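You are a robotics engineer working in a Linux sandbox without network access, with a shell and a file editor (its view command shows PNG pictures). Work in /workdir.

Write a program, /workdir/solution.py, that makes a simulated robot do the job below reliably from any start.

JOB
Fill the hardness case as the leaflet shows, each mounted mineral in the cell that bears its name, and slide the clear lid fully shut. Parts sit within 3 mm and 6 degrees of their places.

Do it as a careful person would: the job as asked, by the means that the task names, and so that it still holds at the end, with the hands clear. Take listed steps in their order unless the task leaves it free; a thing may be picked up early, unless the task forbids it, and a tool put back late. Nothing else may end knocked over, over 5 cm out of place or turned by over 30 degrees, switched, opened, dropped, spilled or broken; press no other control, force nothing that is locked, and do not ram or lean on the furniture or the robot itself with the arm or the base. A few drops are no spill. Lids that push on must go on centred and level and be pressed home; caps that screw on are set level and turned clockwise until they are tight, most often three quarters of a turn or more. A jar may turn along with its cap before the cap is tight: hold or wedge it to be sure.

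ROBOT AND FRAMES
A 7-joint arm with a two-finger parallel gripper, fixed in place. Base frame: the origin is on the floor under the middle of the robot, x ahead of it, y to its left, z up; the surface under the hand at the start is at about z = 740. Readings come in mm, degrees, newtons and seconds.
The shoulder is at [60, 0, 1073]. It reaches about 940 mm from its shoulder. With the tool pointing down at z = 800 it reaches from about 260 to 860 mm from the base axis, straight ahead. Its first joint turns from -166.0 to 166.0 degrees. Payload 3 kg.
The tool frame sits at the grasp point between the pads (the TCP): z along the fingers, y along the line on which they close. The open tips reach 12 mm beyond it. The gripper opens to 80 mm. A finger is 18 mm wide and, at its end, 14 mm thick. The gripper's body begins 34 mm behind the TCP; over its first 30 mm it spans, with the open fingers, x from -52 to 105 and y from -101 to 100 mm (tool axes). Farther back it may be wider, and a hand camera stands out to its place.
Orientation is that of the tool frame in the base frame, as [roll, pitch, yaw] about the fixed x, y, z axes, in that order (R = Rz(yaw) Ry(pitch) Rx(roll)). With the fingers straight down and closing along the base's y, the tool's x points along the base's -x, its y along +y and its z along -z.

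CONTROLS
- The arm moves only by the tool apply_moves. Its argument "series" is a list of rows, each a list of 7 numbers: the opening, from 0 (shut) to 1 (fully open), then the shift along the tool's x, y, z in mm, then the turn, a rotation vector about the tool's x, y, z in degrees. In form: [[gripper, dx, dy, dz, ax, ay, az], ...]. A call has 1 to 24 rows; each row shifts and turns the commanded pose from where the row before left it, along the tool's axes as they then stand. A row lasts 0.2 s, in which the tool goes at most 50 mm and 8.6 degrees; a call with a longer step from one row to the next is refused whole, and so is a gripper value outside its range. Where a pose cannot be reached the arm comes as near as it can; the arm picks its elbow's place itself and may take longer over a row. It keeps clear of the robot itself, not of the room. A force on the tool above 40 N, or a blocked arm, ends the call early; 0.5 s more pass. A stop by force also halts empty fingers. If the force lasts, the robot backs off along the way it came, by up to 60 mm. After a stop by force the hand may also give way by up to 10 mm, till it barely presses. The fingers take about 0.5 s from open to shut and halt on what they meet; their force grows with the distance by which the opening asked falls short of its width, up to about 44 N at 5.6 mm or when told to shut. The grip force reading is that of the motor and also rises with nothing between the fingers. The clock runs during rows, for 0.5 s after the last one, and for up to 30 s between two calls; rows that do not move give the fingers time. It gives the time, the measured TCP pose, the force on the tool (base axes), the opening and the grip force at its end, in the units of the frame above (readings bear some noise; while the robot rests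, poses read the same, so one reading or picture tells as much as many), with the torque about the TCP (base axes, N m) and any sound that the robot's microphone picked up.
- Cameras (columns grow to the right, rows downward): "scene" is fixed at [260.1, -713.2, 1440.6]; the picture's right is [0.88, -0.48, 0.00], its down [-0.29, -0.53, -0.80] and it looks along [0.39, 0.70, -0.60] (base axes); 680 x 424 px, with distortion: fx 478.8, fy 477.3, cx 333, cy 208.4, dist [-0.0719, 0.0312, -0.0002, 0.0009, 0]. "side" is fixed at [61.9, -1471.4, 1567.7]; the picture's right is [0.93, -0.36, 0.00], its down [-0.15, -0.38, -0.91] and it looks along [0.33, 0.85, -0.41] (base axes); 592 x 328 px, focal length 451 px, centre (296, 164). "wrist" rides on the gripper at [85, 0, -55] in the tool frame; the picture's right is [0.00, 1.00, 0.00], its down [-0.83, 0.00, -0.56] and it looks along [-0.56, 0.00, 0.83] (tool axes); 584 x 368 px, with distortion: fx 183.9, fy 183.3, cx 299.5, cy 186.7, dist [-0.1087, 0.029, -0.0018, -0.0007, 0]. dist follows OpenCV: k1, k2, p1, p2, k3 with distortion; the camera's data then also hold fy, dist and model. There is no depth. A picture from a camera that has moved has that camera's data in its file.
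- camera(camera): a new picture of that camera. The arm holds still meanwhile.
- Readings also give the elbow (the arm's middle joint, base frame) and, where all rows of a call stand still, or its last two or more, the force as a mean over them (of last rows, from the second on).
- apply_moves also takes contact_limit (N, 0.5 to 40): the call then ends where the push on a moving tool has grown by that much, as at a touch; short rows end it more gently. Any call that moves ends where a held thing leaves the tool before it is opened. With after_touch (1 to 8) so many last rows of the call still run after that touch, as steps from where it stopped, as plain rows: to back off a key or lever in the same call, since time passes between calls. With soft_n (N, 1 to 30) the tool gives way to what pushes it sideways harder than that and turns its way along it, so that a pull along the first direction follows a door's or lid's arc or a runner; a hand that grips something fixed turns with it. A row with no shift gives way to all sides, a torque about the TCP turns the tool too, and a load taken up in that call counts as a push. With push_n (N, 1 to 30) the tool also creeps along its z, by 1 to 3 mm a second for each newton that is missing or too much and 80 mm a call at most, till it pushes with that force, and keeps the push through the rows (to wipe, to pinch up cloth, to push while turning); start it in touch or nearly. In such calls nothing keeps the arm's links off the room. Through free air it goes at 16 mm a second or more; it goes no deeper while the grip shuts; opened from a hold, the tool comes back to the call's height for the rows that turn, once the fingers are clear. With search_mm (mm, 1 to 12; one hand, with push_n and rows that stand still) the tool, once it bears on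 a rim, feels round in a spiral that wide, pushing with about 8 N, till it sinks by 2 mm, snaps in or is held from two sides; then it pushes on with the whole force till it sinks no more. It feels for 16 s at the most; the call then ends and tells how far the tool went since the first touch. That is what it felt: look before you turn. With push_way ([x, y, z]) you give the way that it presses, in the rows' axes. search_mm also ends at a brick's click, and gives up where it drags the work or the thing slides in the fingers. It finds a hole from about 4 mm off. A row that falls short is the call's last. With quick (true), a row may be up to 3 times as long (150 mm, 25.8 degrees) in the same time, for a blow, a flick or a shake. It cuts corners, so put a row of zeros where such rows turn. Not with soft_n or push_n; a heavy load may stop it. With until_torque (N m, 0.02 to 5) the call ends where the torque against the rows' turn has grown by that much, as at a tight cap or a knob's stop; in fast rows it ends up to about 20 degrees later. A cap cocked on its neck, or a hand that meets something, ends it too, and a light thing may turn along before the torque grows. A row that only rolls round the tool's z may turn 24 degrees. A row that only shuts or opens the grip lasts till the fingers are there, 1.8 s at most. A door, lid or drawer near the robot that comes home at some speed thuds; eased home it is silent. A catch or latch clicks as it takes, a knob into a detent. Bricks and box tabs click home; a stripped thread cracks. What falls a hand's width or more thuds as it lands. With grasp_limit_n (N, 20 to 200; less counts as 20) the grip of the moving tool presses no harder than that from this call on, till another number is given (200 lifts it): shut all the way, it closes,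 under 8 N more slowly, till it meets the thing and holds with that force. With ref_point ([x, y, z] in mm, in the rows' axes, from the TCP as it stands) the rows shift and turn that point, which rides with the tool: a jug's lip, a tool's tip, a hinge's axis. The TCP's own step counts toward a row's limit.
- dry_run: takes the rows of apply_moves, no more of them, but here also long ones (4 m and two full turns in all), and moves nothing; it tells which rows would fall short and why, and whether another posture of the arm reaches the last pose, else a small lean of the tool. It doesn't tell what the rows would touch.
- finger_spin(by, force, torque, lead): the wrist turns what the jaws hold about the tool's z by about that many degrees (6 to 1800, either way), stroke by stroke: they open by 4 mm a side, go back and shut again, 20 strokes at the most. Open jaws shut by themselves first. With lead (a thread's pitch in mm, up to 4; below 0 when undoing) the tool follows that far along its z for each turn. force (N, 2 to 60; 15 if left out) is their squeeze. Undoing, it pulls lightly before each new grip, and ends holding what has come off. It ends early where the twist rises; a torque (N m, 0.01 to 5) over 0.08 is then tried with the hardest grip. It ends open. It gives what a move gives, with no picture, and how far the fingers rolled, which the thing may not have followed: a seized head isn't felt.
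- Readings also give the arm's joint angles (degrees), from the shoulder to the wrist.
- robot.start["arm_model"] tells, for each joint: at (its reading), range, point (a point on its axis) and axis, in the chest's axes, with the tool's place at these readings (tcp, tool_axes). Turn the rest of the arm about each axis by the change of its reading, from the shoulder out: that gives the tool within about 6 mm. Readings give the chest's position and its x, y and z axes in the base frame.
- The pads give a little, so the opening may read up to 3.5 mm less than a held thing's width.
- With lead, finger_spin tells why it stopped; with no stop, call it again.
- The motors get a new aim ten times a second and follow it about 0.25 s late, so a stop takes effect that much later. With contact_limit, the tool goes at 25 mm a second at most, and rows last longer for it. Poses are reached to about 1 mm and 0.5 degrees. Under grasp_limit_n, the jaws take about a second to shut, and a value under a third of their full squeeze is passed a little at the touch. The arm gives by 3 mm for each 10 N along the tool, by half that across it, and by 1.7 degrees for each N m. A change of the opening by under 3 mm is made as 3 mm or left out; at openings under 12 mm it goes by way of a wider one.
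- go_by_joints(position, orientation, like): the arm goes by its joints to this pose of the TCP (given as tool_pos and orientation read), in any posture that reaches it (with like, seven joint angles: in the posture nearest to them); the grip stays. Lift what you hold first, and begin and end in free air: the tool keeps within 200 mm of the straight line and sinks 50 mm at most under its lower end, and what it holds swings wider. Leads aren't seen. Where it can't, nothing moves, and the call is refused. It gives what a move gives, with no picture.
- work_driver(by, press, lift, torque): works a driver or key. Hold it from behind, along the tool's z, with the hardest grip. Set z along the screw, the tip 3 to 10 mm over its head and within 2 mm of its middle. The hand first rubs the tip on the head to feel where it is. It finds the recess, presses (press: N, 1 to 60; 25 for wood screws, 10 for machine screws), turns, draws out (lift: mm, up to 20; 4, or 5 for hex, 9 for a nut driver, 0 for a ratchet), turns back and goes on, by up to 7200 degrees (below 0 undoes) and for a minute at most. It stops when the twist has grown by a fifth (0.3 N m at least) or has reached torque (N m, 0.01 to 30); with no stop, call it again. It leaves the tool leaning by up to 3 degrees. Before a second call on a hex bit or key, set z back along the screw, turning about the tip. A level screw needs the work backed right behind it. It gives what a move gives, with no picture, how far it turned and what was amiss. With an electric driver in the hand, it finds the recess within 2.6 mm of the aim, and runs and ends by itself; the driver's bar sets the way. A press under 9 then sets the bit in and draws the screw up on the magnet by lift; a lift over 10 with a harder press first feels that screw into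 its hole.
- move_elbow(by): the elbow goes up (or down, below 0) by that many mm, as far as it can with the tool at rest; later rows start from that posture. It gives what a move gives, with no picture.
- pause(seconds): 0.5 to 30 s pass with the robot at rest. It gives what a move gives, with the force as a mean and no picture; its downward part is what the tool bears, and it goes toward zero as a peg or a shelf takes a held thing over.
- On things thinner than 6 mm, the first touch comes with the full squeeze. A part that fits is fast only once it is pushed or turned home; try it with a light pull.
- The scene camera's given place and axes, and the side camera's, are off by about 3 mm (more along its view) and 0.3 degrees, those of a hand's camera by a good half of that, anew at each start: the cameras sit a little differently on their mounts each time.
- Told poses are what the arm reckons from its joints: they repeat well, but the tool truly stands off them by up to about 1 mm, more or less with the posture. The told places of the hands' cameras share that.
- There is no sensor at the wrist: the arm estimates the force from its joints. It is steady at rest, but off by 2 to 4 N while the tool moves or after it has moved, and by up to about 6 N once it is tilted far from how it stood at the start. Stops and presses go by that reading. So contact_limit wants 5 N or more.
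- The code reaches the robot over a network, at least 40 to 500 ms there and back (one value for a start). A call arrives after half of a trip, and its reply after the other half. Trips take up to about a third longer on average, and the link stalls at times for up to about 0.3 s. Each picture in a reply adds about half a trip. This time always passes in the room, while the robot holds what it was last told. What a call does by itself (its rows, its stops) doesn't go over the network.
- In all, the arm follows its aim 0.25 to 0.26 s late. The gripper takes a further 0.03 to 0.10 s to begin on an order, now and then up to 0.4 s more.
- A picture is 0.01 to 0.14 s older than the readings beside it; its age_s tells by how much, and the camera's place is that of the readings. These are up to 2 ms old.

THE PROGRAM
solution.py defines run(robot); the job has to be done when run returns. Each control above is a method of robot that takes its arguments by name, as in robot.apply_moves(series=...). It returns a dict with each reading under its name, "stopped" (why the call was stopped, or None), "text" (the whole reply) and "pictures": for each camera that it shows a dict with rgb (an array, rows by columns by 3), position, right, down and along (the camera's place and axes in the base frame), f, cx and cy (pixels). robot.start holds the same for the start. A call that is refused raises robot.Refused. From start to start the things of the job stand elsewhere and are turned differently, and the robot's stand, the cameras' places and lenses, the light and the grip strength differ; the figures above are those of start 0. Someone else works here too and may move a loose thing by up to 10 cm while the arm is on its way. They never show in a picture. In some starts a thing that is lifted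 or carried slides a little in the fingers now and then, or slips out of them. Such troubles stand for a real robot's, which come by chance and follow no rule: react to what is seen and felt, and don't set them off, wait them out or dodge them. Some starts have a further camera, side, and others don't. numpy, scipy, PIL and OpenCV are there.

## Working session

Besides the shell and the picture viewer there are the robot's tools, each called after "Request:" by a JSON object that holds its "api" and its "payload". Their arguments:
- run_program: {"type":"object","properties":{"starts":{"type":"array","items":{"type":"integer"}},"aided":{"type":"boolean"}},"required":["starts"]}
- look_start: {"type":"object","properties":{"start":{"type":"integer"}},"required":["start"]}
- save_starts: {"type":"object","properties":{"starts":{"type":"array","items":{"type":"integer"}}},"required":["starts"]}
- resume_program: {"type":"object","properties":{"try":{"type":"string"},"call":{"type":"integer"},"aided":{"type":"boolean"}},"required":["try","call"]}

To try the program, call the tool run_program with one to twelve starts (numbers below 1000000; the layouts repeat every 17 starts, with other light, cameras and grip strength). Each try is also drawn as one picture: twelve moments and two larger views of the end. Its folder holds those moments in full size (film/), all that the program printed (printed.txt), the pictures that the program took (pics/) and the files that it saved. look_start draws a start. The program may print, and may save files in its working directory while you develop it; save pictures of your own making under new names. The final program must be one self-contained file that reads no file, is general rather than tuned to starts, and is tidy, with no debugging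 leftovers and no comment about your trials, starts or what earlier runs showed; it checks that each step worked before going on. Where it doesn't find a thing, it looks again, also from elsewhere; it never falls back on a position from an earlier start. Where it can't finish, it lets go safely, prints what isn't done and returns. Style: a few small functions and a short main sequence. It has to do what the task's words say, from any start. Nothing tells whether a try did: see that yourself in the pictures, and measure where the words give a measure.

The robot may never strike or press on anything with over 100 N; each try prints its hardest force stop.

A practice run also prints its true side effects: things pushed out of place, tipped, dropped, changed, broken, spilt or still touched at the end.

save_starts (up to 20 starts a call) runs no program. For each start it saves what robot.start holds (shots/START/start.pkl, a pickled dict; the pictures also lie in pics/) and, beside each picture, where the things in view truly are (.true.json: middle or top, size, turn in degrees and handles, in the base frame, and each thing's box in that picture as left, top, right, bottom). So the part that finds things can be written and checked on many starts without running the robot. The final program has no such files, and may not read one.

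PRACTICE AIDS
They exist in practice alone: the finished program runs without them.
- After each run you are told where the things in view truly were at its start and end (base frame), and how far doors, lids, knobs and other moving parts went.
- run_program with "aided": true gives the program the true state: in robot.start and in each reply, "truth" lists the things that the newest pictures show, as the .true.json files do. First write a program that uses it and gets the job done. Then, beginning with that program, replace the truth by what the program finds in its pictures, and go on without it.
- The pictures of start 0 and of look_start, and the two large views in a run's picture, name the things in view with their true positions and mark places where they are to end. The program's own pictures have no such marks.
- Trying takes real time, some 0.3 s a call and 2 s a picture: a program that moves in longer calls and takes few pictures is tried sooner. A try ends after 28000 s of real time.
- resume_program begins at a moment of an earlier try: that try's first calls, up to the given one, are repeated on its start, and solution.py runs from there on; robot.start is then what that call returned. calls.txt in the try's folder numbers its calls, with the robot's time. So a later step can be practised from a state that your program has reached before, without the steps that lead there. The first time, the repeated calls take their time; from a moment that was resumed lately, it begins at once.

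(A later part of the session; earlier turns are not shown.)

Request:
{"api": "resume_program", "payload": {"try": "029_start113", "call": 292, "aided": true}}

```text
start 113: the program ran to its end; ended at 679 s after 143 calls; force stops 0; side effects: none; picture: runs/034_start113/film.png
truly, at the start (base frame, mm): hardness case middle [646.0, -135.0, 771.0], turned -92.0 degrees; mounted talc middle [630.0, 54.0, 768.0], turned -86.0 degrees; mounted gypsum middle [566.0, 115.0, 766.0], turned 62.0 degrees; mounted calcite middle [755.0, 284.0, 756.0], turned 7.0 degrees; mounted fluorite middle [617.0, 210.0, 766.0], turned -94.0 degrees; mounted apatite middle [682.0, 209.0, 767.0], turned 72.0 degrees; mounted orthoclase middle [552.0, 54.0, 766.0], turned -84.0 degrees; mounted quartz middle [717.0, 66.0, 766.0], turned 95.0 degrees; mounted topaz middle [680.0, 277.0, 759.0], turned -170.0 degrees; mounted corundum middle [548.0, 199.0, 766.0], turned -51.0 degrees; sliding lid middle [595.0, -438.0, 769.0], turned 158.0 degrees; mineral board middle [630.0, 130.0, 746.0], turned -90.0 degrees
truly, at the end (base frame, mm): hardness case middle [647.0, -113.0, 771.0], turned -92.0 degrees; mounted talc middle [706.0, -56.0, 769.0], turned 178.0 degrees; mounted gypsum middle [705.0, -115.0, 767.0], turned -1.0 degrees; mounted calcite middle [704.0, -172.0, 766.0], turned -92.0 degrees; mounted fluorite middle [648.0, -55.0, 767.0], turned 178.0 degrees; mounted apatite middle [647.0, -113.0, 768.0], turned -1.0 degrees; mounted orthoclase middle [645.0, -170.0, 767.0], turned -92.0 degrees; mounted quartz middle [590.0, -54.0, 767.0], turned -2.0 degrees; mounted topaz middle [589.0, -111.0, 769.0], turned 88.0 degrees; mounted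 corundum middle [588.0, -169.0, 768.0], turned -92.0 degrees; sliding lid middle [646.0, -117.0, 805.0], turned 88.0 degrees; hardness case leaflet middle [902.0, -133.0, 873.0], turned -88.0 degrees; mineral board middle [630.0, 130.0, 746.0], turned -90.0 degrees; lid board middle [623.0, -400.0, 748.0], turned -95.0 degrees
attempt (-166, 'raise') case ([646.0, -135.0], [740.0, 803.0], -92.0, 0) lid ([595.0, -437.0], [757.0, 781.0], 158.0, 0)
Setback: the lid is pushing the case along
attempt (-186, 'drop') case ([647.0, -115.0], [740.0, 803.0], -92.0, 0) lid ([642.0, -274.0], [790.0, 818.0], 88.0, 1)
Setback: the lid is held up on its way into the slot
attempt (-139, 'lower') case ([646.0, -115.0], [740.0, 803.0], -92.0, 0) lid ([642.0, -254.0], [791.0, 818.0], 88.0, 1)
Setback: the lid is held up on its way into the slot
attempt (-112, 'raise') case ([647.0, -115.0], [740.0, 803.0], -92.0, 0) lid ([644.0, -231.0], [792.0, 818.0], 89.0, 1)
Setback: the lid has slid in the fingers
attempt (None, None) case ([647.0, -113.0], [740.0, 803.0], -92.0, 0) lid ([646.0, -166.0], [793.0, 817.0], 88.0, 0)
lid done
```

```bash
cd /workdir && cp d/main.py solution.py; grep -E " truth|move|PRINT" runs/034_start113/dev.txt | cut -c1-170 | tail -75
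```

```text
 521.9    move 38 True [ 594.7 -437.1  775.   157.9    0.1   -0.1] miss [0.7 0.1 0.3] [0.2, -0.2, -0.2]
 523.0 PRINT attempt (-166, 'raise') case ([646.0, -135.0], [740.0, 803.0], -92.0, 0) lid ([595.0, -437.0], [757.0, 781.0], 158.0, 0)
 528.1    truth ([646.0, -135.0], [740.0, 803.0], -92.0, 0) ([639.0, -381.0], [822.0, 849.0], 89.0, 0)
 531.0    move 44 True [ 639.6 -357.2  813.9   88.4    0.     0. ] miss [-0.   0.   0.3] [1.0, -2.3, -2.9]
 531.0    truth ([646.0, -135.0], [740.0, 803.0], -92.0, 0) ([640.0, -357.0], [795.0, 821.0], 88.0, 0)
 533.3    move 46 True [ 640.3 -334.2  813.9   88.4    0.     0. ] miss [0.1 0.  0.5] [-0.4, -0.6, -3.3]
 533.3    truth ([646.0, -135.0], [740.0, 803.0], -92.0, 0) ([641.0, -334.0], [795.0, 821.0], 88.0, 0)
 535.2    move 48 True [ 640.6 -321.2  812.3   88.4    0.     0. ] miss [ 0.4 -0.2  0.1] [1.2, -0.6, -2.5]
 535.2    truth ([646.0, -135.0], [740.0, 803.0], -92.0, 0) ([641.0, -321.0], [793.0, 819.0], 88.0, 1)
 537.5    move 50 True [ 641.2 -300.2  818.7   88.4    0.     0. ] miss [ 0.1 -0.5  0. ] [0.5, -1.1, -3.9]
 537.5    truth ([646.0, -135.0], [740.0, 803.0], -92.0, 0) ([642.0, -301.0], [793.0, 831.0], 89.0, 4)
 540.1    move 52 True [ 642.  -273.2  818.7   88.4    0.     0. ] miss [-0.8 -3.5 -0.4] [0.2, -7.7, -3.9]
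 540.1    truth ([646.0, -116.0], [740.0, 803.0], -92.0, 0) ([641.0, -277.0], [793.0, 830.0], 89.0, 4)
 540.1 PRINT Setback: the lid is pushing the case along
 542.2    move 54 False [ 641.2 -276.7  754.    88.1   -0.1    0.1] miss [ 1.1  3.  56.8] [0.6, -2.7, -1.6]
 567.6    move 70 True [ 642.2 -273.6  810.1   88.3   -0.    -0. ] miss [-0.4  0.4 -0.1] [0.8, -1.2, 0.8]
 569.2 PRINT attempt (-186, 'drop') case ([647.0, -115.0], [740.0, 803.0], -92.0, 0) lid ([642.0, -274.0], [790.0, 818.0], 88.0, 1)
 572.3    move 73 True [ 642.4 -252.7  811.5   88.3    0.     0. ] miss [-0.7 -0.1 -0.1] [1.1, -0.4, -2.2]
 577.6 PRINT Setback: the lid is held up on its way into the slot
 600.9    move 90 True [ 641.8 -253.5  810.4   88.3   -0.     0. ] miss [-0.2 -0.1 -0.3] [1.0, -1.0, 0.1]
 602.1 PRINT attempt (-139, 'lower') case ([646.0, -115.0], [740.0, 803.0], -92.0, 0) lid ([642.0, -254.0], [791.0, 818.0], 88.0, 1)
 604.6    move 93 False [ 642.8 -226.   804.2   88.3    0.     0. ] miss [ 1.3 -3.8  5.7] [-0.9, -0.9, -0.6]
 604.6 PRINT Setback: the lid is held up on its way into the slot
 605.8    move 94 False [ 644.1 -229.8  754.    88.2    0.3   -0.1] miss [ 0.  -0.4 55.8] [0.7, -1.6, 0.2]
 630.6    move 110 True [ 644.  -229.8  811.    88.3   -0.    -0. ] miss [-0.4  0.1 -0.3] [0.7, -0.3, 0.4]
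 631.8 PRINT attempt (-112, 'raise') case ([647.0, -115.0], [740.0, 803.0], -92.0, 0) lid ([644.0, -231.0], [792.0, 818.0], 89.0, 1)
 634.4    move 113 True [ 643.7 -199.   818.2   88.3    0.     0. ] miss [-0.1 -0.4 -2.3] [1.3, -3.3, -9.2]
 634.4    truth ([647.0, -114.0], [740.0, 806.0], -92.0, 1) ([644.0, -201.0], [794.0, 824.0], 88.0, 2)
 637.2    move 115 True [ 644.7 -165.   818.2   88.3    0.     0. ] miss [-0.5 -0.4 -2. ] [-0.2, -3.1, -8.1]
 637.2 PRINT Setback: the lid has slid in the fingers
 639.3    move 117 False [ 644.2 -165.4  754.    88.4   -0.3    0. ] miss [ 1.6  0.7 58.5] [0.9, -2.4, -0.5]
 664.5    move 133 True [ 645.4 -165.4  810.7   88.4   -0.     0. ] miss [ 0.1 -0.1 -0.4] [0.1, -1.1, 0.3]
 665.6 PRINT attempt (None, None) case ([647.0, -113.0], [740.0, 803.0], -92.0, 0) lid ([646.0, -166.0], [793.0, 817.0], 88.0, 0)
 669.1    move 136 True [ 646.4 -114.   811.    88.4    0.     0. ] miss [-0.1 -1.7 -1.2] [-0.1, -5.2, 0.5]
 678.2 PRINT lid done
```

```bash
cd /workdir && cp d/main.py d/main_v7.py && cp d/main.py solution.py && diff d/main_v6.py solution.py; awk 'length>120' solution.py; grep -c "dev tail" solution.py
```

```text
36c36
< LID_STAGES = [(-245, 30), (-222, 2.4), (-199, 2.4), (-186, .8), (-165, .2), (-90, .2)]
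---
> LID_STAGES = [(-245, 30), (-222, 2.4), (-199, 2.4), (-186, .8)] + [(y, .2) for y in (-165, -138, -111, -84, -50)]
169a170,171
> SLOT_END = np.vstack([edge((x, -108.7, 4), (x, -108.7, 60), (x, 0, 0), 2, WOOD) for x in (-108.7, 108.7)] +
>                      [edge((-105, -108.7, -.5), (105, -108.7, -.5), (0, -1, 0), 6, WOOD)]), []
1030,1032c1032,1034
<     """Checks that whatever shows of the case past the fingers is where it was; it is too little to steer by."""
<     solids = scene.mounts() + boxes(view.hand @ scene.held, KNOB_BODY)
<     _, support = fit(CASE, scene.case, [view], (2, 2, 1, .3, .3, .7), solids)
---
>     """Checks that the case is where it was, as it slides away under less force than the arm can feel."""
>     case, solids = scene.case, scene.mounts() + boxes(view.hand @ scene.held, KNOB_BODY)
>     _, support = fit(CASE, case, [view], (2, 2, 1, .3, .3, .7), solids)
1033a1036,1038
>     _, stayed = fit(SLOT_END, case, [view], (1.5, 1.5, .1, .1, .1, 1), solids)
>     pose, pushed = best(fit(SLOT_END, case @ frame(y=y), [view], (1.5, 6, .1, .1, .1, 1), solids) for y in (12, 24, 36))
>     check(apart(pose, case) < 8 or pushed < stayed + .1, 'the lid is pushing the case along')
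1037,1040c1042,1045
<     """Takes the held lid stage by stage into the slot, allowing for any slide in the fingers, and presses it home."""
<     arm, gripped = scene.arm, scene.held
<     seen, lid = knob_in_hand(arm.picture(), gripped), arm.pose @ gripped
<     start = (inv(scene.case) @ lid)[1, 3] if in_slot(scene, lid) else -np.inf
---
>     """Takes the held lid stage by stage into the slot, while it stays put in the fingers, and presses it home."""
>     arm = scene.arm
>     gripped, lid = knob_in_hand(arm.picture(), scene.held), arm.pose @ scene.held
>     start = (inv(scene.case) @ lid)[1, 3] + 5 if in_slot(scene, lid) else -np.inf
1042,1054c1047,1056
<         target = scene.case @ frame(0, y, LID_LEVEL + height, 90)
<         for _ in range(3):
<             if height > 20:
<                 arm.travel(target @ inv(scene.held))
<             else:
<                 arrived = arm.move(target @ inv(scene.held), 5, contact_limit=7 if y < LID_GUIDED else 14)
<                 check(arrived, 'the lid is held up on its way into the slot')
<             check(arm.holds(KNOB_WIDTH), 'the lid slipped out')
<             view = arm.picture()
<             scene.held = frame(z=knob_in_hand(view, seen)[2, 3] - seen[2, 3]) @ gripped
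<             check_way(scene, view)
<             if height > 20 or abs((view.hand @ scene.held - target)[2, 3]) < 1.5:
<                 break
---
>         hand = scene.case @ frame(0, y, LID_LEVEL + height, 90) @ inv(scene.held)
>         if height > 20:
>             arm.travel(hand)
>         else:
>             arrived = arm.move(hand, 5, contact_limit=7 if y < LID_GUIDED else 14)
>             check(arrived, 'the lid is held up on its way into the slot')
>         check(arm.holds(KNOB_WIDTH), 'the lid slipped out')
>         view = arm.picture()
>         check(apart(knob_in_hand(view, gripped), gripped) < 1.5, 'the lid has slid in the fingers')
>         check_way(scene, view)
1148c1150
<         persist(scene, 10, shut_lid)
---
>         persist(scene, 14, shut_lid)
0
```

Request:
{"api": "run_program", "payload": {"starts": [200,201,202,203,204,205,206,207,208,209,210,211], "aided": false}}

```text
start 200: the program ran to its end; ended at 794 s after 500 calls; force stops 0; side effects: none; picture: runs/035_start200/film.png
truly, at the start (base frame, mm): hardness case middle [700.0, -37.0, 771.0], turned -83.0 degrees; mounted talc middle [764.0, 385.0, 759.0], turned 89.0 degrees; mounted gypsum middle [619.0, 302.0, 766.0], turned 179.0 degrees; mounted calcite middle [623.0, 243.0, 765.0], turned 99.0 degrees; mounted fluorite middle [541.0, 387.0, 757.0], turned -172.0 degrees; mounted apatite middle [682.0, 292.0, 767.0], turned 53.0 degrees; mounted orthoclase middle [763.0, 157.0, 766.0], turned 26.0 degrees; mounted quartz middle [678.0, 388.0, 757.0], turned 157.0 degrees; mounted topaz middle [682.0, 164.0, 768.0], turned -44.0 degrees; mounted corundum middle [585.0, 146.0, 766.0], turned -10.0 degrees; sliding lid middle [631.0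, -382.0, 769.0], turned 30.0 degrees; lid board middle [675.0, -312.0, 748.0], turned -86.0 degrees
truly, at the end (base frame, mm): hardness case middle [700.0, -37.0, 771.0], turned -83.0 degrees; mounted talc middle [752.0, 27.0, 769.0], turned 97.0 degrees; mounted gypsum middle [758.0, -31.0, 767.0], turned 97.0 degrees; mounted calcite middle [764.0, -87.0, 766.0], turned 7.0 degrees; mounted fluorite middle [694.0, 20.0, 767.0], turned 97.0 degrees; mounted apatite middle [700.0, -37.0, 768.0], turned 7.0 degrees; mounted orthoclase middle [707.0, -94.0, 767.0], turned 7.0 degrees; mounted quartz middle [636.0, 13.0, 767.0], turned 97.0 degrees; mounted topaz middle [643.0, -43.0, 769.0], turned -83.0 degrees; mounted corundum middle [649.0, -101.0, 768.0], turned -83.0 degrees; sliding lid middle [700.0, -41.0, 805.0], turned 97.0 degrees; hardness case leaflet middle [962.0, 26.0, 873.0], turned -96.0 degrees; mineral board middle [680.0, 230.0, 746.0], turned -90.0 degrees; lid board middle [675.0, -312.0, 748.0], turned -86.0 degrees
Setback: the talc is not where it was
Setback: stopped in row 5: the held thing left the tool; the commanded pose is now the measured one
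Setback: stopped in row 6: the held thing left the tool; the commanded pose is now the measured one
Setback: stopped in row 6: the held thing left the tool; the commanded pose is now the measured one
Setback: stopped in row 6: the held thing left the tool; the commanded pose is now the measured one
Setback: stopped in row 5: the held thing left the tool; the commanded pose is now the measured one
Setback: stopped in row 6: the held thing left the tool; the commanded pose is now the measured one
Done: all nine minerals sit in their cells and the lid is shut.

start 201: the program ran to its end; ended at 712 s after 409 calls; force stops 0; side effects: none; picture: runs/035_start201/film.png
truly, at the start (base frame, mm): hardness case middle [694.0, -78.0, 771.0], turned -86.0 degrees; mounted talc middle [661.0, 102.0, 768.0], turned 123.0 degrees; mounted gypsum middle [710.0, 336.0, 757.0], turned 7.0 degrees; mounted calcite middle [622.0, 251.0, 765.0], turned 53.0 degrees; mounted fluorite middle [732.0, 95.0, 766.0], turned 73.0 degrees; mounted apatite middle [569.0, 329.0, 758.0], turned 105.0 degrees; mounted orthoclase middle [598.0, 171.0, 766.0], turned 135.0 degrees; mounted quartz middle [733.0, 189.0, 766.0], turned -154.0 degrees; mounted topaz middle [816.0, 332.0, 759.0], turned 109.0 degrees; mounted corundum middle [647.0, 338.0, 757.0], turned -37.0 degrees; sliding lid middle [638.0, -462.0, 768.0], turned -97.0 degrees; lid board middle [662.0, -376.0, 748.0], turned -90.0 degrees
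truly, at the end (base frame, mm): hardness case middle [695.0, -78.0, 771.0], turned -86.0 degrees; mounted talc middle [749.0, -17.0, 769.0], turned 4.0 degrees; mounted gypsum middle [753.0, -74.0, 767.0], turned -86.0 degrees; mounted calcite middle [757.0, -131.0, 766.0], turned 4.0 degrees; mounted fluorite middle [692.0, -21.0, 767.0], turned 4.0 degrees; mounted apatite middle [695.0, -78.0, 768.0], turned 4.0 degrees; mounted orthoclase middle [698.0, -135.0, 767.0], turned 94.0 degrees; mounted quartz middle [634.0, -24.0, 767.0], turned -176.0 degrees; mounted topaz middle [637.0, -82.0, 769.0], turned 94.0 degrees; mounted corundum middle [641.0, -139.0, 768.0], turned -86.0 degrees; sliding lid middle [695.0, -82.0, 805.0], turned -86.0 degrees; hardness case leaflet middle [953.0, -145.0, 873.0], turned -88.0 degrees; mineral board middle [680.0, 180.0, 746.0], turned -90.0 degrees; lid board middle [662.0, -376.0, 748.0], turned -90.0 degrees
Setback: the fingers missed the gypsum
Done: all nine minerals sit in their cells and the lid is shut.

start 202: the program ran to its end; ended at 485 s after 336 calls; force stops 0; side effects: none; picture: runs/035_start202/film.png
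truly, at the start (base frame, mm): hardness case middle [669.0, 14.0, 771.0], turned -87.0 degrees; mounted talc middle [763.0, 279.0, 768.0], turned 56.0 degrees; mounted gypsum middle [595.0, 264.0, 766.0], turned 16.0 degrees; mounted calcite middle [592.0, 322.0, 765.0], turned -175.0 degrees; mounted fluorite middle [762.0, 339.0, 766.0], turned 67.0 degrees; mounted apatite middle [537.0, 431.0, 758.0], turned -91.0 degrees; mounted orthoclase middle [620.0, 199.0, 766.0], turned -68.0 degrees; mounted quartz middle [808.0, 433.0, 757.0], turned 15.0 degrees; mounted topaz middle [696.0, 436.0, 759.0], turned -77.0 degrees; mounted corundum middle [722.0, 195.0, 766.0], turned -40.0 degrees; sliding lid middle [632.0, -354.0, 768.0], turned -124.0 degrees; mineral board middle [680.0, 280.0, 746.0], turned -90.0 degrees; lid board middle [678.0, -268.0, 748.0], turned -87.0 degrees
truly, at the end (base frame, mm): hardness case middle [670.0, 14.0, 771.0], turned -87.0 degrees; mounted talc middle [725.0, 74.0, 769.0], turned 3.0 degrees; mounted gypsum middle [728.0, 17.0, 767.0], turned -87.0 degrees; mounted calcite middle [730.0, -40.0, 766.0], turned 93.0 degrees; mounted fluorite middle [667.0, 71.0, 767.0], turned 3.0 degrees; mounted apatite middle [670.0, 14.0, 768.0], turned -177.0 degrees; mounted orthoclase middle [673.0, -43.0, 767.0], turned -87.0 degrees; mounted quartz middle [609.0, 69.0, 767.0], turned 93.0 degrees; mounted topaz middle [612.0, 12.0, 769.0], turned -178.0 degrees; mounted corundum middle [615.0, -46.0, 768.0], turned -87.0 degrees; sliding lid middle [670.0, 10.0, 805.0], turned -87.0 degrees; hardness case leaflet middle [955.0, 73.0, 873.0], turned -97.0 degrees; mineral board middle [680.0, 280.0, 746.0], turned -90.0 degrees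; lid board middle [678.0, -268.0, 748.0], turned -87.0 degrees
Done: all nine minerals sit in their cells and the lid is shut.

start 203: the program ran to its end; ended at 545 s after 400 calls; force stops 0; side effects: none; picture: runs/035_start203/film.png
truly, at the start (base frame, mm): hardness case middle [660.0, -29.0, 771.0], turned -92.0 degrees; mounted talc middle [605.0, 143.0, 768.0], turned -141.0 degrees; mounted gypsum middle [665.0, 381.0, 757.0], turned -5.0 degrees; mounted calcite middle [536.0, 305.0, 765.0], turned 74.0 degrees; mounted fluorite middle [555.0, 218.0, 766.0], turned -65.0 degrees; mounted apatite middle [722.0, 288.0, 767.0], turned 96.0 degrees; mounted orthoclase middle [537.0, 158.0, 766.0], turned 30.0 degrees; mounted quartz middle [719.0, 176.0, 766.0], turned -78.0 degrees; mounted topaz middle [571.0, 378.0, 759.0], turned 100.0 degrees; mounted corundum middle [612.0, 300.0, 766.0], turned -34.0 degrees; sliding lid middle [588.0, -387.0, 768.0], turned -6.0 degrees; lid board middle [630.0, -300.0, 748.0], turned -90.0 degrees
truly, at the end (base frame, mm): hardness case middle [660.0, -29.0, 771.0], turned -92.0 degrees; mounted talc middle [719.0, 28.0, 769.0], turned 178.0 degrees; mounted gypsum middle [718.0, -31.0, 767.0], turned -92.0 degrees; mounted calcite middle [717.0, -88.0, 766.0], turned -1.0 degrees; mounted fluorite middle [662.0, 29.0, 767.0], turned -92.0 degrees; mounted apatite middle [659.0, -29.0, 768.0], turned -1.0 degrees; mounted orthoclase middle [658.0, -86.0, 767.0], turned -92.0 degrees; mounted quartz middle [604.0, 30.0, 767.0], turned 178.0 degrees; mounted topaz middle [602.0, -28.0, 769.0], turned -2.0 degrees; mounted corundum middle [601.0, -84.0, 768.0], turned -92.0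 degrees; sliding lid middle [659.0, -33.0, 805.0], turned 88.0 degrees; hardness case leaflet middle [914.0, -81.0, 873.0], turned -85.0 degrees; mineral board middle [630.0, 230.0, 746.0], turned -90.0 degrees; lid board middle [630.0, -300.0, 748.0], turned -90.0 degrees
Done: all nine minerals sit in their cells and the lid is shut.

start 204: the program ran to its end; ended at 486 s after 340 calls; force stops 0; side effects: none; picture: runs/035_start204/film.png
truly, at the start (base frame, mm): hardness case middle [680.0, -22.0, 771.0], turned -91.0 degrees; mounted talc middle [680.0, 154.0, 768.0], turned -86.0 degrees; mounted gypsum middle [758.0, 306.0, 766.0], turned -97.0 degrees; mounted calcite middle [537.0, 377.0, 756.0], turned 171.0 degrees; mounted fluorite middle [779.0, 183.0, 766.0], turned -10.0 degrees; mounted apatite middle [674.0, 296.0, 767.0], turned -179.0 degrees; mounted orthoclase middle [586.0, 220.0, 766.0], turned 2.0 degrees; mounted quartz middle [615.0, 318.0, 766.0], turned -166.0 degrees; mounted topaz middle [669.0, 389.0, 759.0], turned 60.0 degrees; mounted corundum middle [670.0, 203.0, 766.0], turned 83.0 degrees; sliding lid middle [653.0, -315.0, 769.0], turned 9.0 degrees; lid board middle [645.0, -287.0, 748.0], turned -89.0 degrees; mineral board middle [680.0, 230.0, 746.0], turned -90.0 degrees
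truly, at the end (base frame, mm): hardness case middle [680.0, -21.0, 771.0], turned -91.0 degrees; mounted talc middle [739.0, 35.0, 769.0], turned 179.0 degrees; mounted gypsum middle [738.0, -23.0, 767.0], turned 179.0 degrees; mounted calcite middle [738.0, -80.0, 766.0], turned 89.0 degrees; mounted fluorite middle [682.0, 36.0, 767.0], turned -91.0 degrees; mounted apatite middle [681.0, -22.0, 768.0], turned 179.0 degrees; mounted orthoclase middle [679.0, -79.0, 767.0], turned -91.0 degrees; mounted quartz middle [623.0, 37.0, 767.0], turned 89.0 degrees; mounted topaz middle [623.0, -21.0, 769.0], turned -1.0 degrees; mounted corundum middle [622.0, -78.0, 768.0], turned -1.0 degrees; sliding lid middle [680.0, -25.0, 805.0], turned 89.0 degrees; hardness case leaflet middle [955.0, -29.0, 873.0], turned -85.0 degrees; mineral board middle [680.0, 230.0, 746.0], turned -90.0 degrees; lid board middle [645.0, -287.0, 748.0], turned -89.0 degrees
Done: all nine minerals sit in their cells and the lid is shut.

start 205: the program ran to its end; ended at 487 s after 333 calls; force stops 0; side effects: none; picture: runs/035_start205/film.png
truly, at the start (base frame, mm): hardness case middle [562.0, 19.0, 771.0], turned -95.0 degrees; mounted talc middle [772.0, 431.0, 759.0], turned 119.0 degrees; mounted gypsum middle [541.0, 427.0, 757.0], turned 83.0 degrees; mounted calcite middle [574.0, 281.0, 765.0], turned -145.0 degrees; mounted fluorite middle [708.0, 204.0, 766.0], turned -81.0 degrees; mounted apatite middle [724.0, 369.0, 767.0], turned -105.0 degrees; mounted orthoclase middle [598.0, 195.0, 766.0], turned 85.0 degrees; mounted quartz middle [732.0, 295.0, 766.0], turned -79.0 degrees; mounted topaz middle [534.0, 368.0, 768.0], turned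 -67.0 degrees; mounted corundum middle [656.0, 224.0, 766.0], turned -92.0 degrees; sliding lid middle [502.0, -333.0, 769.0], turned 14.0 degrees; mineral board middle [630.0, 280.0, 746.0], turned -90.0 degrees
truly, at the end (base frame, mm): hardness case middle [562.0, 19.0, 771.0], turned -95.0 degrees; mounted talc middle [626.0, 72.0, 769.0], turned 85.0 degrees; mounted gypsum middle [620.0, 13.0, 767.0], turned -5.0 degrees; mounted calcite middle [615.0, -44.0, 766.0], turned 175.0 degrees; mounted fluorite middle [568.0, 76.0, 767.0], turned -95.0 degrees; mounted apatite middle [562.0, 19.0, 768.0], turned 175.0 degrees; mounted orthoclase middle [557.0, -38.0, 767.0], turned -5.0 degrees; mounted quartz middle [509.0, 83.0, 767.0], turned 175.0 degrees; mounted topaz middle [505.0, 24.0, 769.0], turned 175.0 degrees; mounted corundum middle [500.0, -33.0, 768.0], turned 175.0 degrees; sliding lid middle [563.0, 15.0, 805.0], turned 85.0 degrees; mineral board middle [630.0, 280.0, 746.0], turned -90.0 degrees; lid board middle [594.0, -297.0, 748.0], turned -87.0 degrees; hardness case leaflet middle [909.0, 148.0, 873.0], turned -86.0 degrees
Done: all nine minerals sit in their cells and the lid is shut.

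start 206: the program ran to its end; ended at 693 s after 392 calls; force stops 0; side effects: none; picture: runs/035_start206/film.png
truly, at the start (base frame, mm): hardness case middle [751.0, -28.0, 771.0], turned -88.0 degrees; mounted talc middle [730.0, 154.0, 768.0], turned -86.0 degrees; mounted gypsum middle [825.0, 304.0, 766.0], turned -97.0 degrees; mounted calcite middle [652.0, 230.0, 765.0], turned -88.0 degrees; mounted fluorite middle [726.0, 284.0, 766.0], turned -63.0 degrees; mounted apatite middle [828.0, 380.0, 758.0], turned -122.0 degrees; mounted orthoclase middle [652.0, 154.0, 766.0], turned -84.0 degrees; mounted quartz middle [808.0, 184.0, 766.0], turned -108.0 degrees; mounted topaz middle [710.0, 226.0, 768.0], turned 6.0 degrees; mounted corundum middle [675.0, 385.0, 757.0], turned 93.0 degrees; sliding lid middle [713.0, -408.0, 767.0], turned 10.0 degrees; lid board middle [717.0, -312.0, 748.0], turned -103.0 degrees
truly, at the end (base frame, mm): hardness case middle [751.0, -28.0, 771.0], turned -88.0 degrees; mounted talc middle [808.0, 31.0, 769.0], turned -178.0 degrees; mounted gypsum middle [809.0, -27.0, 767.0], turned -88.0 degrees; mounted calcite middle [810.0, -84.0, 766.0], turned -88.0 degrees; mounted fluorite middle [750.0, 30.0, 767.0], turned -88.0 degrees; mounted apatite middle [752.0, -28.0, 768.0], turned 92.0 degrees; mounted orthoclase middle [753.0, -85.0, 767.0], turned -179.0 degrees; mounted quartz middle [692.0, 28.0, 767.0], turned -178.0 degrees; mounted topaz middle [694.0, -29.0, 769.0], turned -88.0 degrees; mounted corundum middle [695.0, -87.0, 768.0], turned 2.0 degrees; sliding lid middle [752.0, -32.0, 805.0], turned 92.0 degrees; hardness case leaflet middle [1031.0, -44.0, 873.0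], turned -89.0 degrees; mineral board middle [730.0, 230.0, 746.0], turned -90.0 degrees; lid board middle [717.0, -312.0, 748.0], turned -103.0 degrees
Setback: the talc is not where it was
Done: all nine minerals sit in their cells and the lid is shut.

start 207: the program ran to its end; ended at 569 s after 353 calls; force stops 0; side effects: none; picture: runs/035_start207/film.png
truly, at the start (base frame, mm): hardness case middle [629.0, 18.0, 771.0], turned -90.0 degrees; mounted talc middle [658.0, 315.0, 768.0], turned 89.0 degrees; mounted gypsum middle [591.0, 439.0, 757.0], turned 33.0 degrees; mounted calcite middle [576.0, 317.0, 765.0], turned -75.0 degrees; mounted fluorite middle [708.0, 204.0, 766.0], turned -81.0 degrees; mounted apatite middle [715.0, 359.0, 767.0], turned 153.0 degrees; mounted orthoclase middle [552.0, 204.0, 766.0], turned -84.0 degrees; mounted quartz middle [767.0, 438.0, 757.0], turned 54.0 degrees; mounted topaz middle [491.0, 428.0, 759.0], turned -46.0 degrees; mounted corundum middle [523.0, 262.0, 766.0], turned -179.0 degrees; sliding lid middle [551.0, -285.0, 769.0], turned 109.0 degrees; mineral board middle [630.0, 280.0, 746.0], turned -90.0 degrees
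truly, at the end (base frame, mm): hardness case middle [629.0, 17.0, 771.0], turned -90.0 degrees; mounted talc middle [687.0, 75.0, 769.0], turned 0.0 degrees; mounted gypsum middle [687.0, 17.0, 767.0], turned -90.0 degrees; mounted calcite middle [688.0, -40.0, 766.0], turned -180.0 degrees; mounted fluorite middle [629.0, 75.0, 767.0], turned -180.0 degrees; mounted apatite middle [629.0, 17.0, 768.0], turned 90.0 degrees; mounted orthoclase middle [630.0, -40.0, 767.0], turned -180.0 degrees; mounted quartz middle [571.0, 75.0, 767.0], turned -90.0 degrees; mounted topaz middle [571.0, 18.0, 769.0], turned 180.0 degrees; mounted corundum middle [571.0, -40.0, 768.0], turned 90.0 degrees; sliding lid middle [630.0, 13.0, 805.0], turned 90.0 degrees; hardness case leaflet middle [894.0, 15.0, 873.0], turned -92.0 degrees; mineral board middle [630.0, 280.0, 746.0], turned -90.0 degrees; lid board middle [607.0, -266.0, 748.0], turned -95.0 degrees
Setback: stopped in row 4: the held thing left the tool; the commanded pose is now the measured one
Done: all nine minerals sit in their cells and the lid is shut.

start 208: the program ran to its end; ended at 623 s after 429 calls; force stops 0; side effects: none; picture: runs/035_start208/film.png
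truly, at the start (base frame, mm): hardness case middle [614.0, 6.0, 771.0], turned -89.0 degrees; mounted talc middle [640.0, 438.0, 759.0], turned -72.0 degrees; mounted gypsum middle [763.0, 430.0, 757.0], turned -87.0 degrees; mounted calcite middle [579.0, 434.0, 756.0], turned 178.0 degrees; mounted fluorite middle [647.0, 192.0, 766.0], turned -90.0 degrees; mounted apatite middle [542.0, 368.0, 767.0], turned -160.0 degrees; mounted orthoclase middle [562.0, 224.0, 766.0], turned -17.0 degrees; mounted quartz middle [653.0, 339.0, 766.0], turned -35.0 degrees; mounted topaz middle [562.0, 296.0, 768.0], turned -115.0 degrees; mounted corundum middle [729.0, 357.0, 766.0], turned -166.0 degrees; sliding lid middle [581.0, -334.0, 769.0], turned 33.0 degrees; mineral board middle [630.0, 280.0, 746.0], turned -90.0 degrees
truly, at the end (base frame, mm): hardness case middle [559.0, 21.0, 771.0], turned -81.0 degrees; mounted talc middle [608.0, 88.0, 769.0], turned 99.0 degrees; mounted gypsum middle [617.0, 31.0, 767.0], turned -170.0 degrees; mounted calcite middle [626.0, -26.0, 766.0], turned 9.0 degrees; mounted fluorite middle [550.0, 79.0, 767.0], turned -171.0 degrees; mounted apatite middle [560.0, 21.0, 768.0], turned 99.0 degrees; mounted orthoclase middle [569.0, -37.0, 767.0], turned -171.0 degrees; mounted quartz middle [493.0, 69.0, 767.0], turned -81.0 degrees; mounted topaz middle [503.0, 11.0, 769.0], turned -171.0 degrees; mounted corundum middle [512.0, -45.0, 768.0], turned -171.0 degrees; sliding lid middle [560.0, 17.0, 805.0], turned 99.0 degrees; mineral board middle [630.0, 280.0, 746.0], turned -90.0 degrees; hardness case leaflet middle [874.0, 131.0, 873.0], turned -90.0 degrees; lid board middle [624.0, -271.0, 748.0], turned -96.0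 degrees
Setback: stopped in row 12: the held thing left the tool; the commanded pose is now the measured one
Setback: stopped in row 15: the held thing left the tool; the commanded pose is now the measured one
Setback: stopped in row 7: the held thing left the tool; the commanded pose is now the measured one
Setback: the orthoclase slipped out
Done: all nine minerals sit in their cells and the lid is shut.

start 209: the program ran to its end; ended at 765 s after 472 calls; force stops 0; side effects: none; picture: runs/035_start209/film.png
truly, at the start (base frame, mm): hardness case middle [667.0, -37.0, 771.0], turned -91.0 degrees; mounted talc middle [674.0, 319.0, 768.0], turned -33.0 degrees; mounted gypsum middle [734.0, 387.0, 757.0], turned 66.0 degrees; mounted calcite middle [578.0, 251.0, 765.0], turned 79.0 degrees; mounted fluorite middle [764.0, 173.0, 766.0], turned -108.0 degrees; mounted apatite middle [568.0, 378.0, 758.0], turned -114.0 degrees; mounted orthoclase middle [606.0, 144.0, 766.0], turned 31.0 degrees; mounted quartz middle [741.0, 250.0, 766.0], turned -4.0 degrees; mounted topaz middle [583.0, 306.0, 768.0], turned 21.0 degrees; mounted corundum middle [700.0, 145.0, 766.0], turned 155.0 degrees; sliding lid middle [662.0, -378.0, 769.0], turned 153.0 degrees; lid board middle [678.0, -322.0, 748.0], turned -99.0 degrees
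truly, at the end (base frame, mm): hardness case middle [667.0, -37.0, 771.0], turned -91.0 degrees; mounted talc middle [726.0, 19.0, 769.0], turned -91.0 degrees; mounted gypsum middle [725.0, -39.0, 767.0], turned -1.0 degrees; mounted calcite middle [724.0, -96.0, 766.0], turned -1.0 degrees; mounted fluorite middle [668.0, 21.0, 767.0], turned 179.0 degrees; mounted apatite middle [667.0, -38.0, 768.0], turned 179.0 degrees; mounted orthoclase middle [666.0, -95.0, 767.0], turned -91.0 degrees; mounted quartz middle [611.0, 22.0, 767.0], turned 179.0 degrees; mounted topaz middle [609.0, -36.0, 769.0], turned -2.0 degrees; mounted corundum middle [608.0, -93.0, 768.0], turned 89.0 degrees; sliding lid middle [667.0, -41.0, 805.0], turned 89.0 degrees; hardness case leaflet middle [963.0, -62.0, 873.0], turned -84.0 degrees; mineral board middle [680.0, 230.0, 746.0], turned -90.0 degrees; lid board middle [678.0, -322.0, 748.0], turned -99.0 degrees
Setback: stopped in row 6: the held thing left the tool; the commanded pose is now the measured one
Setback: stopped in row 4: the held thing left the tool; the commanded pose is now the measured one
Setback: stopped in row 6: the held thing left the tool; the commanded pose is now the measured one
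Setback: stopped in row 5: the held thing left the tool; the commanded pose is now the measured one
Setback: stopped in row 5: the held thing left the tool; the commanded pose is now the measured one
Done: all nine minerals sit in their cells and the lid is shut.

start 210: the program ran to its end; ended at 536 s after 328 calls; force stops 0; side effects: none; picture: runs/035_start210/film.png
truly, at the start (base frame, mm): hardness case middle [709.0, 19.0, 771.0], turned -94.0 degrees; mounted talc middle [592.0, 228.0, 768.0], turned -160.0 degrees; mounted gypsum middle [733.0, 280.0, 766.0], turned -11.0 degrees; mounted calcite middle [638.0, 347.0, 765.0], turned 95.0 degrees; mounted fluorite middle [758.0, 204.0, 766.0], turned -81.0 degrees; mounted apatite middle [697.0, 338.0, 767.0], turned 74.0 degrees; mounted orthoclase middle [766.0, 343.0, 766.0], turned -117.0 degrees; mounted quartz middle [701.0, 436.0, 757.0], turned -92.0 degrees; mounted topaz middle [580.0, 374.0, 768.0], turned 42.0 degrees; mounted corundum middle [596.0, 433.0, 757.0], turned -98.0 degrees; sliding lid middle [565.0, -309.0, 769.0], turned 125.0 degrees; lid board middle [652.0, -292.0, 748.0], turned -95.0 degrees
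truly, at the end (base frame, mm): hardness case middle [709.0, 20.0, 771.0], turned -95.0 degrees; mounted talc middle [771.0, 73.0, 769.0], turned 85.0 degrees; mounted gypsum middle [768.0, 15.0, 767.0], turned -95.0 degrees; mounted calcite middle [763.0, -42.0, 766.0], turned -5.0 degrees; mounted fluorite middle [715.0, 77.0, 767.0], turned 175.0 degrees; mounted apatite middle [710.0, 20.0, 768.0], turned -4.0 degrees; mounted orthoclase middle [705.0, -37.0, 767.0], turned 175.0 degrees; mounted quartz middle [657.0, 82.0, 767.0], turned 175.0 degrees; mounted topaz middle [652.0, 25.0, 769.0], turned -5.0 degrees; mounted corundum middle [647.0, -33.0, 768.0], turned 175.0 degrees; sliding lid middle [709.0, 16.0, 805.0], turned 85.0 degrees; hardness case leaflet middle [957.0, -81.0, 873.0], turned -88.0 degrees; mineral board middle [680.0, 280.0, 746.0], turned -90.0 degrees; lid board middle [652.0, -292.0, 748.0], turned -95.0 degrees
Done: all nine minerals sit in their cells and the lid is shut.

start 211: the program ran to its end; ended at 567 s after 333 calls; force stops 0; side effects: none; picture: runs/035_start211/film.png
truly, at the start (base frame, mm): hardness case middle [559.0, -80.0, 771.0], turned -84.0 degrees; mounted talc middle [631.0, 94.0, 768.0], turned 37.0 degrees; mounted gypsum middle [696.0, 266.0, 766.0], turned -179.0 degrees; mounted calcite middle [566.0, 166.0, 765.0], turned -88.0 degrees; mounted fluorite middle [750.0, 170.0, 766.0], turned -83.0 degrees; mounted apatite middle [494.0, 333.0, 758.0], turned 71.0 degrees; mounted orthoclase middle [566.0, 90.0, 766.0], turned -84.0 degrees; mounted quartz middle [487.0, 151.0, 757.0], turned -128.0 degrees; mounted topaz middle [637.0, 171.0, 768.0], turned -173.0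 degrees; mounted corundum middle [608.0, 336.0, 757.0], turned 94.0 degrees; sliding lid middle [695.0, -449.0, 769.0], turned -165.0 degrees; mineral board middle [644.0, 167.0, 746.0], turned -90.0 degrees
truly, at the end (base frame, mm): hardness case middle [559.0, -79.0, 771.0], turned -84.0 degrees; mounted talc middle [611.0, -16.0, 769.0], turned 6.0 degrees; mounted gypsum middle [616.0, -73.0, 767.0], turned 96.0 degrees; mounted calcite middle [623.0, -130.0, 766.0], turned -174.0 degrees; mounted fluorite middle [553.0, -22.0, 767.0], turned -174.0 degrees; mounted apatite middle [560.0, -79.0, 768.0], turned 6.0 degrees; mounted orthoclase middle [566.0, -136.0, 767.0], turned -174.0 degrees; mounted quartz middle [496.0, -29.0, 767.0], turned -174.0 degrees; mounted topaz middle [502.0, -86.0, 769.0], turned 96.0 degrees; mounted corundum middle [508.0, -143.0, 768.0], turned 6.0 degrees; sliding lid middle [560.0, -83.0, 805.0], turned -84.0 degrees; mineral board middle [644.0, 167.0, 746.0], turned -90.0 degrees; lid board middle [624.0, -390.0, 748.0], turned -78.0 degrees; hardness case leaflet middle [918.0, -72.0, 873.0], turned -89.0 degrees
Setback: stopped in row 4: the held thing left the tool; the commanded pose is now the measured one
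Done: all nine minerals sit in their cells and the lid is shut.
```

```bash
cd /workdir; cmp solution.py d/main.py && echo same; wc -l solution.py; cat d/end028.py; ls runs | tail -20; ls runs/035_start208; cat runs/035_start208/printed.txt
```

```text
same
1158 solution.py
import numpy as np
names='talc gypsum calcite fluorite apatite orthoclase quartz topaz corundum'.split()
CELLS={n:(58*(1-i//3),58*(1-i%3)) for i,n in enumerate(names)}
Z=dict(zip(names,(769,767,766,767,768,767,767,769,768)))
E={
100:[(610,17,771,-87),(665,77,769,3),(668,20,767,-177),(671,-37,766,93),(607,75,767,3),(610,17,768,93),(613,-40,767,-87),(549,72,767,93),(552,14,769,-177),(555,-43,768,-87),(610,13,805,-87)],
101:[(660,-29,771,-92),(719,27,769,179),(718,-31,767,-90),(716,-89,766,-2),(661,29,767,-91),(660,-29,768,-2),(659,-86,767,-92),(603,31,767,179),(602,-28,769,-2),(600,-85,768,-91),(660,-33,805,88)],
102:[(680,-22,771,-91),(740,35,769,179),(738,-23,767,179),(737,-80,766,89),(681,36,767,-91),(680,-21,768,179),(679,-79,767,-91),(623,37,767,89),(622,-20,769,0),(622,-78,768,-91),(680,-26,805,89)],
103:[(562,19,771,-95),(625,71,769,-5),(620,13,767,-5),(615,-43,766,175),(568,76,767,-95),(563,19,768,175),(557,-38,767,-6),(510,82,767,175),(505,24,769,175),(500,-32,768,175),(562,15,805,85)],
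104:[(751,-28,771,-88),(807,32,769,-178),(809,-27,767,-88),(811,-83,766,-88),(750,30,767,-88),(751,-28,768,-178),(753,-86,767,-179),(692,28,767,-178),(694,-30,769,-88),(695,-87,768,2),(751,-32,805,92)],
105:[(629,17,771,-90),(687,75,769,0),(687,17,767,-90),(688,-40,766,-180),(629,75,767,-180),(629,17,768,90),(630,-40,767,-180),(571,74,767,0),(572,16,769,-180),(572,-40,768,90),(629,13,805,90)],
106:[(613,7,771,-89),(671,65,769,-179),(672,7,767,-89),(672,-51,766,92),(613,64,767,-179),(613,7,768,91),(615,-51,767,-89),(554,63,767,-89),(556,5,769,-179),(557,-51,768,-179),(613,3,805,91)],
107:[(667,-37,771,-91),(727,20,769,-91),(725,-38,767,-1),(724,-95,766,-1),(669,21,767,179),(668,-37,768,179),(666,-94,767,-1),(611,22,767,-91),(609,-36,769,-91),(608,-93,768,89),(667,-41,805,89)],
108:[(710,19,771,-94),(772,72,769,86),(768,14,767,-95),(763,-43,766,-3),(714,76,767,175),(709,19,768,-4),(705,-38,767,176),(657,81,767,175),(652,24,769,-5),(648,-33,768,176),(709,15,805,86)],
109:[(560,-80,771,-84),(611,-16,769,6),(618,-74,767,96),(624,-130,766,-174),(554,-23,767,-174),(560,-80,768,6),(567,-137,767,-174),(496,-29,767,-174),(502,-86,769,96),(509,-143,768,6),(561,-84,805,-84)],
110:[(648,-80,771,-92),(708,-24,769,178),(707,-82,767,-92),(704,-139,766,178),(650,-22,767,178),(649,-80,768,88),(647,-137,767,-2),(592,-20,767,88),(591,-78,769,178),(588,-135,768,88),(648,-84,805,-92)],
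111:[(661,15,771,-86),(715,77,769,-176),(720,18,767,94),(724,-39,766,-176),(657,72,767,-176),(662,14,768,4),(665,-43,767,-176),(600,68,767,94),(604,11,769,4),(607,-47,768,-86),(662,11,805,94)],
}
for s,v in E.items():
    c=v[0]; a=np.radians(c[3]+90); R=np.array([[np.cos(a),np.sin(a)],[-np.sin(a),np.cos(a)]])
    offs=[np.linalg.norm(np.r_[R@(np.array(p[:2])-c[:2])-CELLS[n],p[2]-Z[n]]) for n,p in zip(names,v[1:10])]
    yaws=[abs((p[3]-c[3]+45)%90-45) for p in v[1:10]]
    lid=R@(np.array(v[10][:2])-c[:2])
    print(s,'worst offset %.1f mm'%max(offs),'worst turn',max(yaws),'lid',lid.round(1),v[10][2],'lid turn',(v[10][3]-c[3]+90)%180-90)
029_start654321
029_start77310
029_start999983
030_start123456
031_start123456
032_start112
033_start123456
034_start113
035_start200
035_start201
035_start202
035_start203
035_start204
035_start205
035_start206
035_start207
035_start208
035_start209
035_start210
035_start211
calls.txt
film
film.png
pics
printed.txt
solution.py
Setback: stopped in row 12: the held thing left the tool; the commanded pose is now the measured one
Setback: stopped in row 15: the held thing left the tool; the commanded pose is now the measured one
Setback: stopped in row 7: the held thing left the tool; the commanded pose is now the measured one
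Setback: the orthoclase slipped out
Done: all nine minerals sit in their cells and the lid is shut.
```

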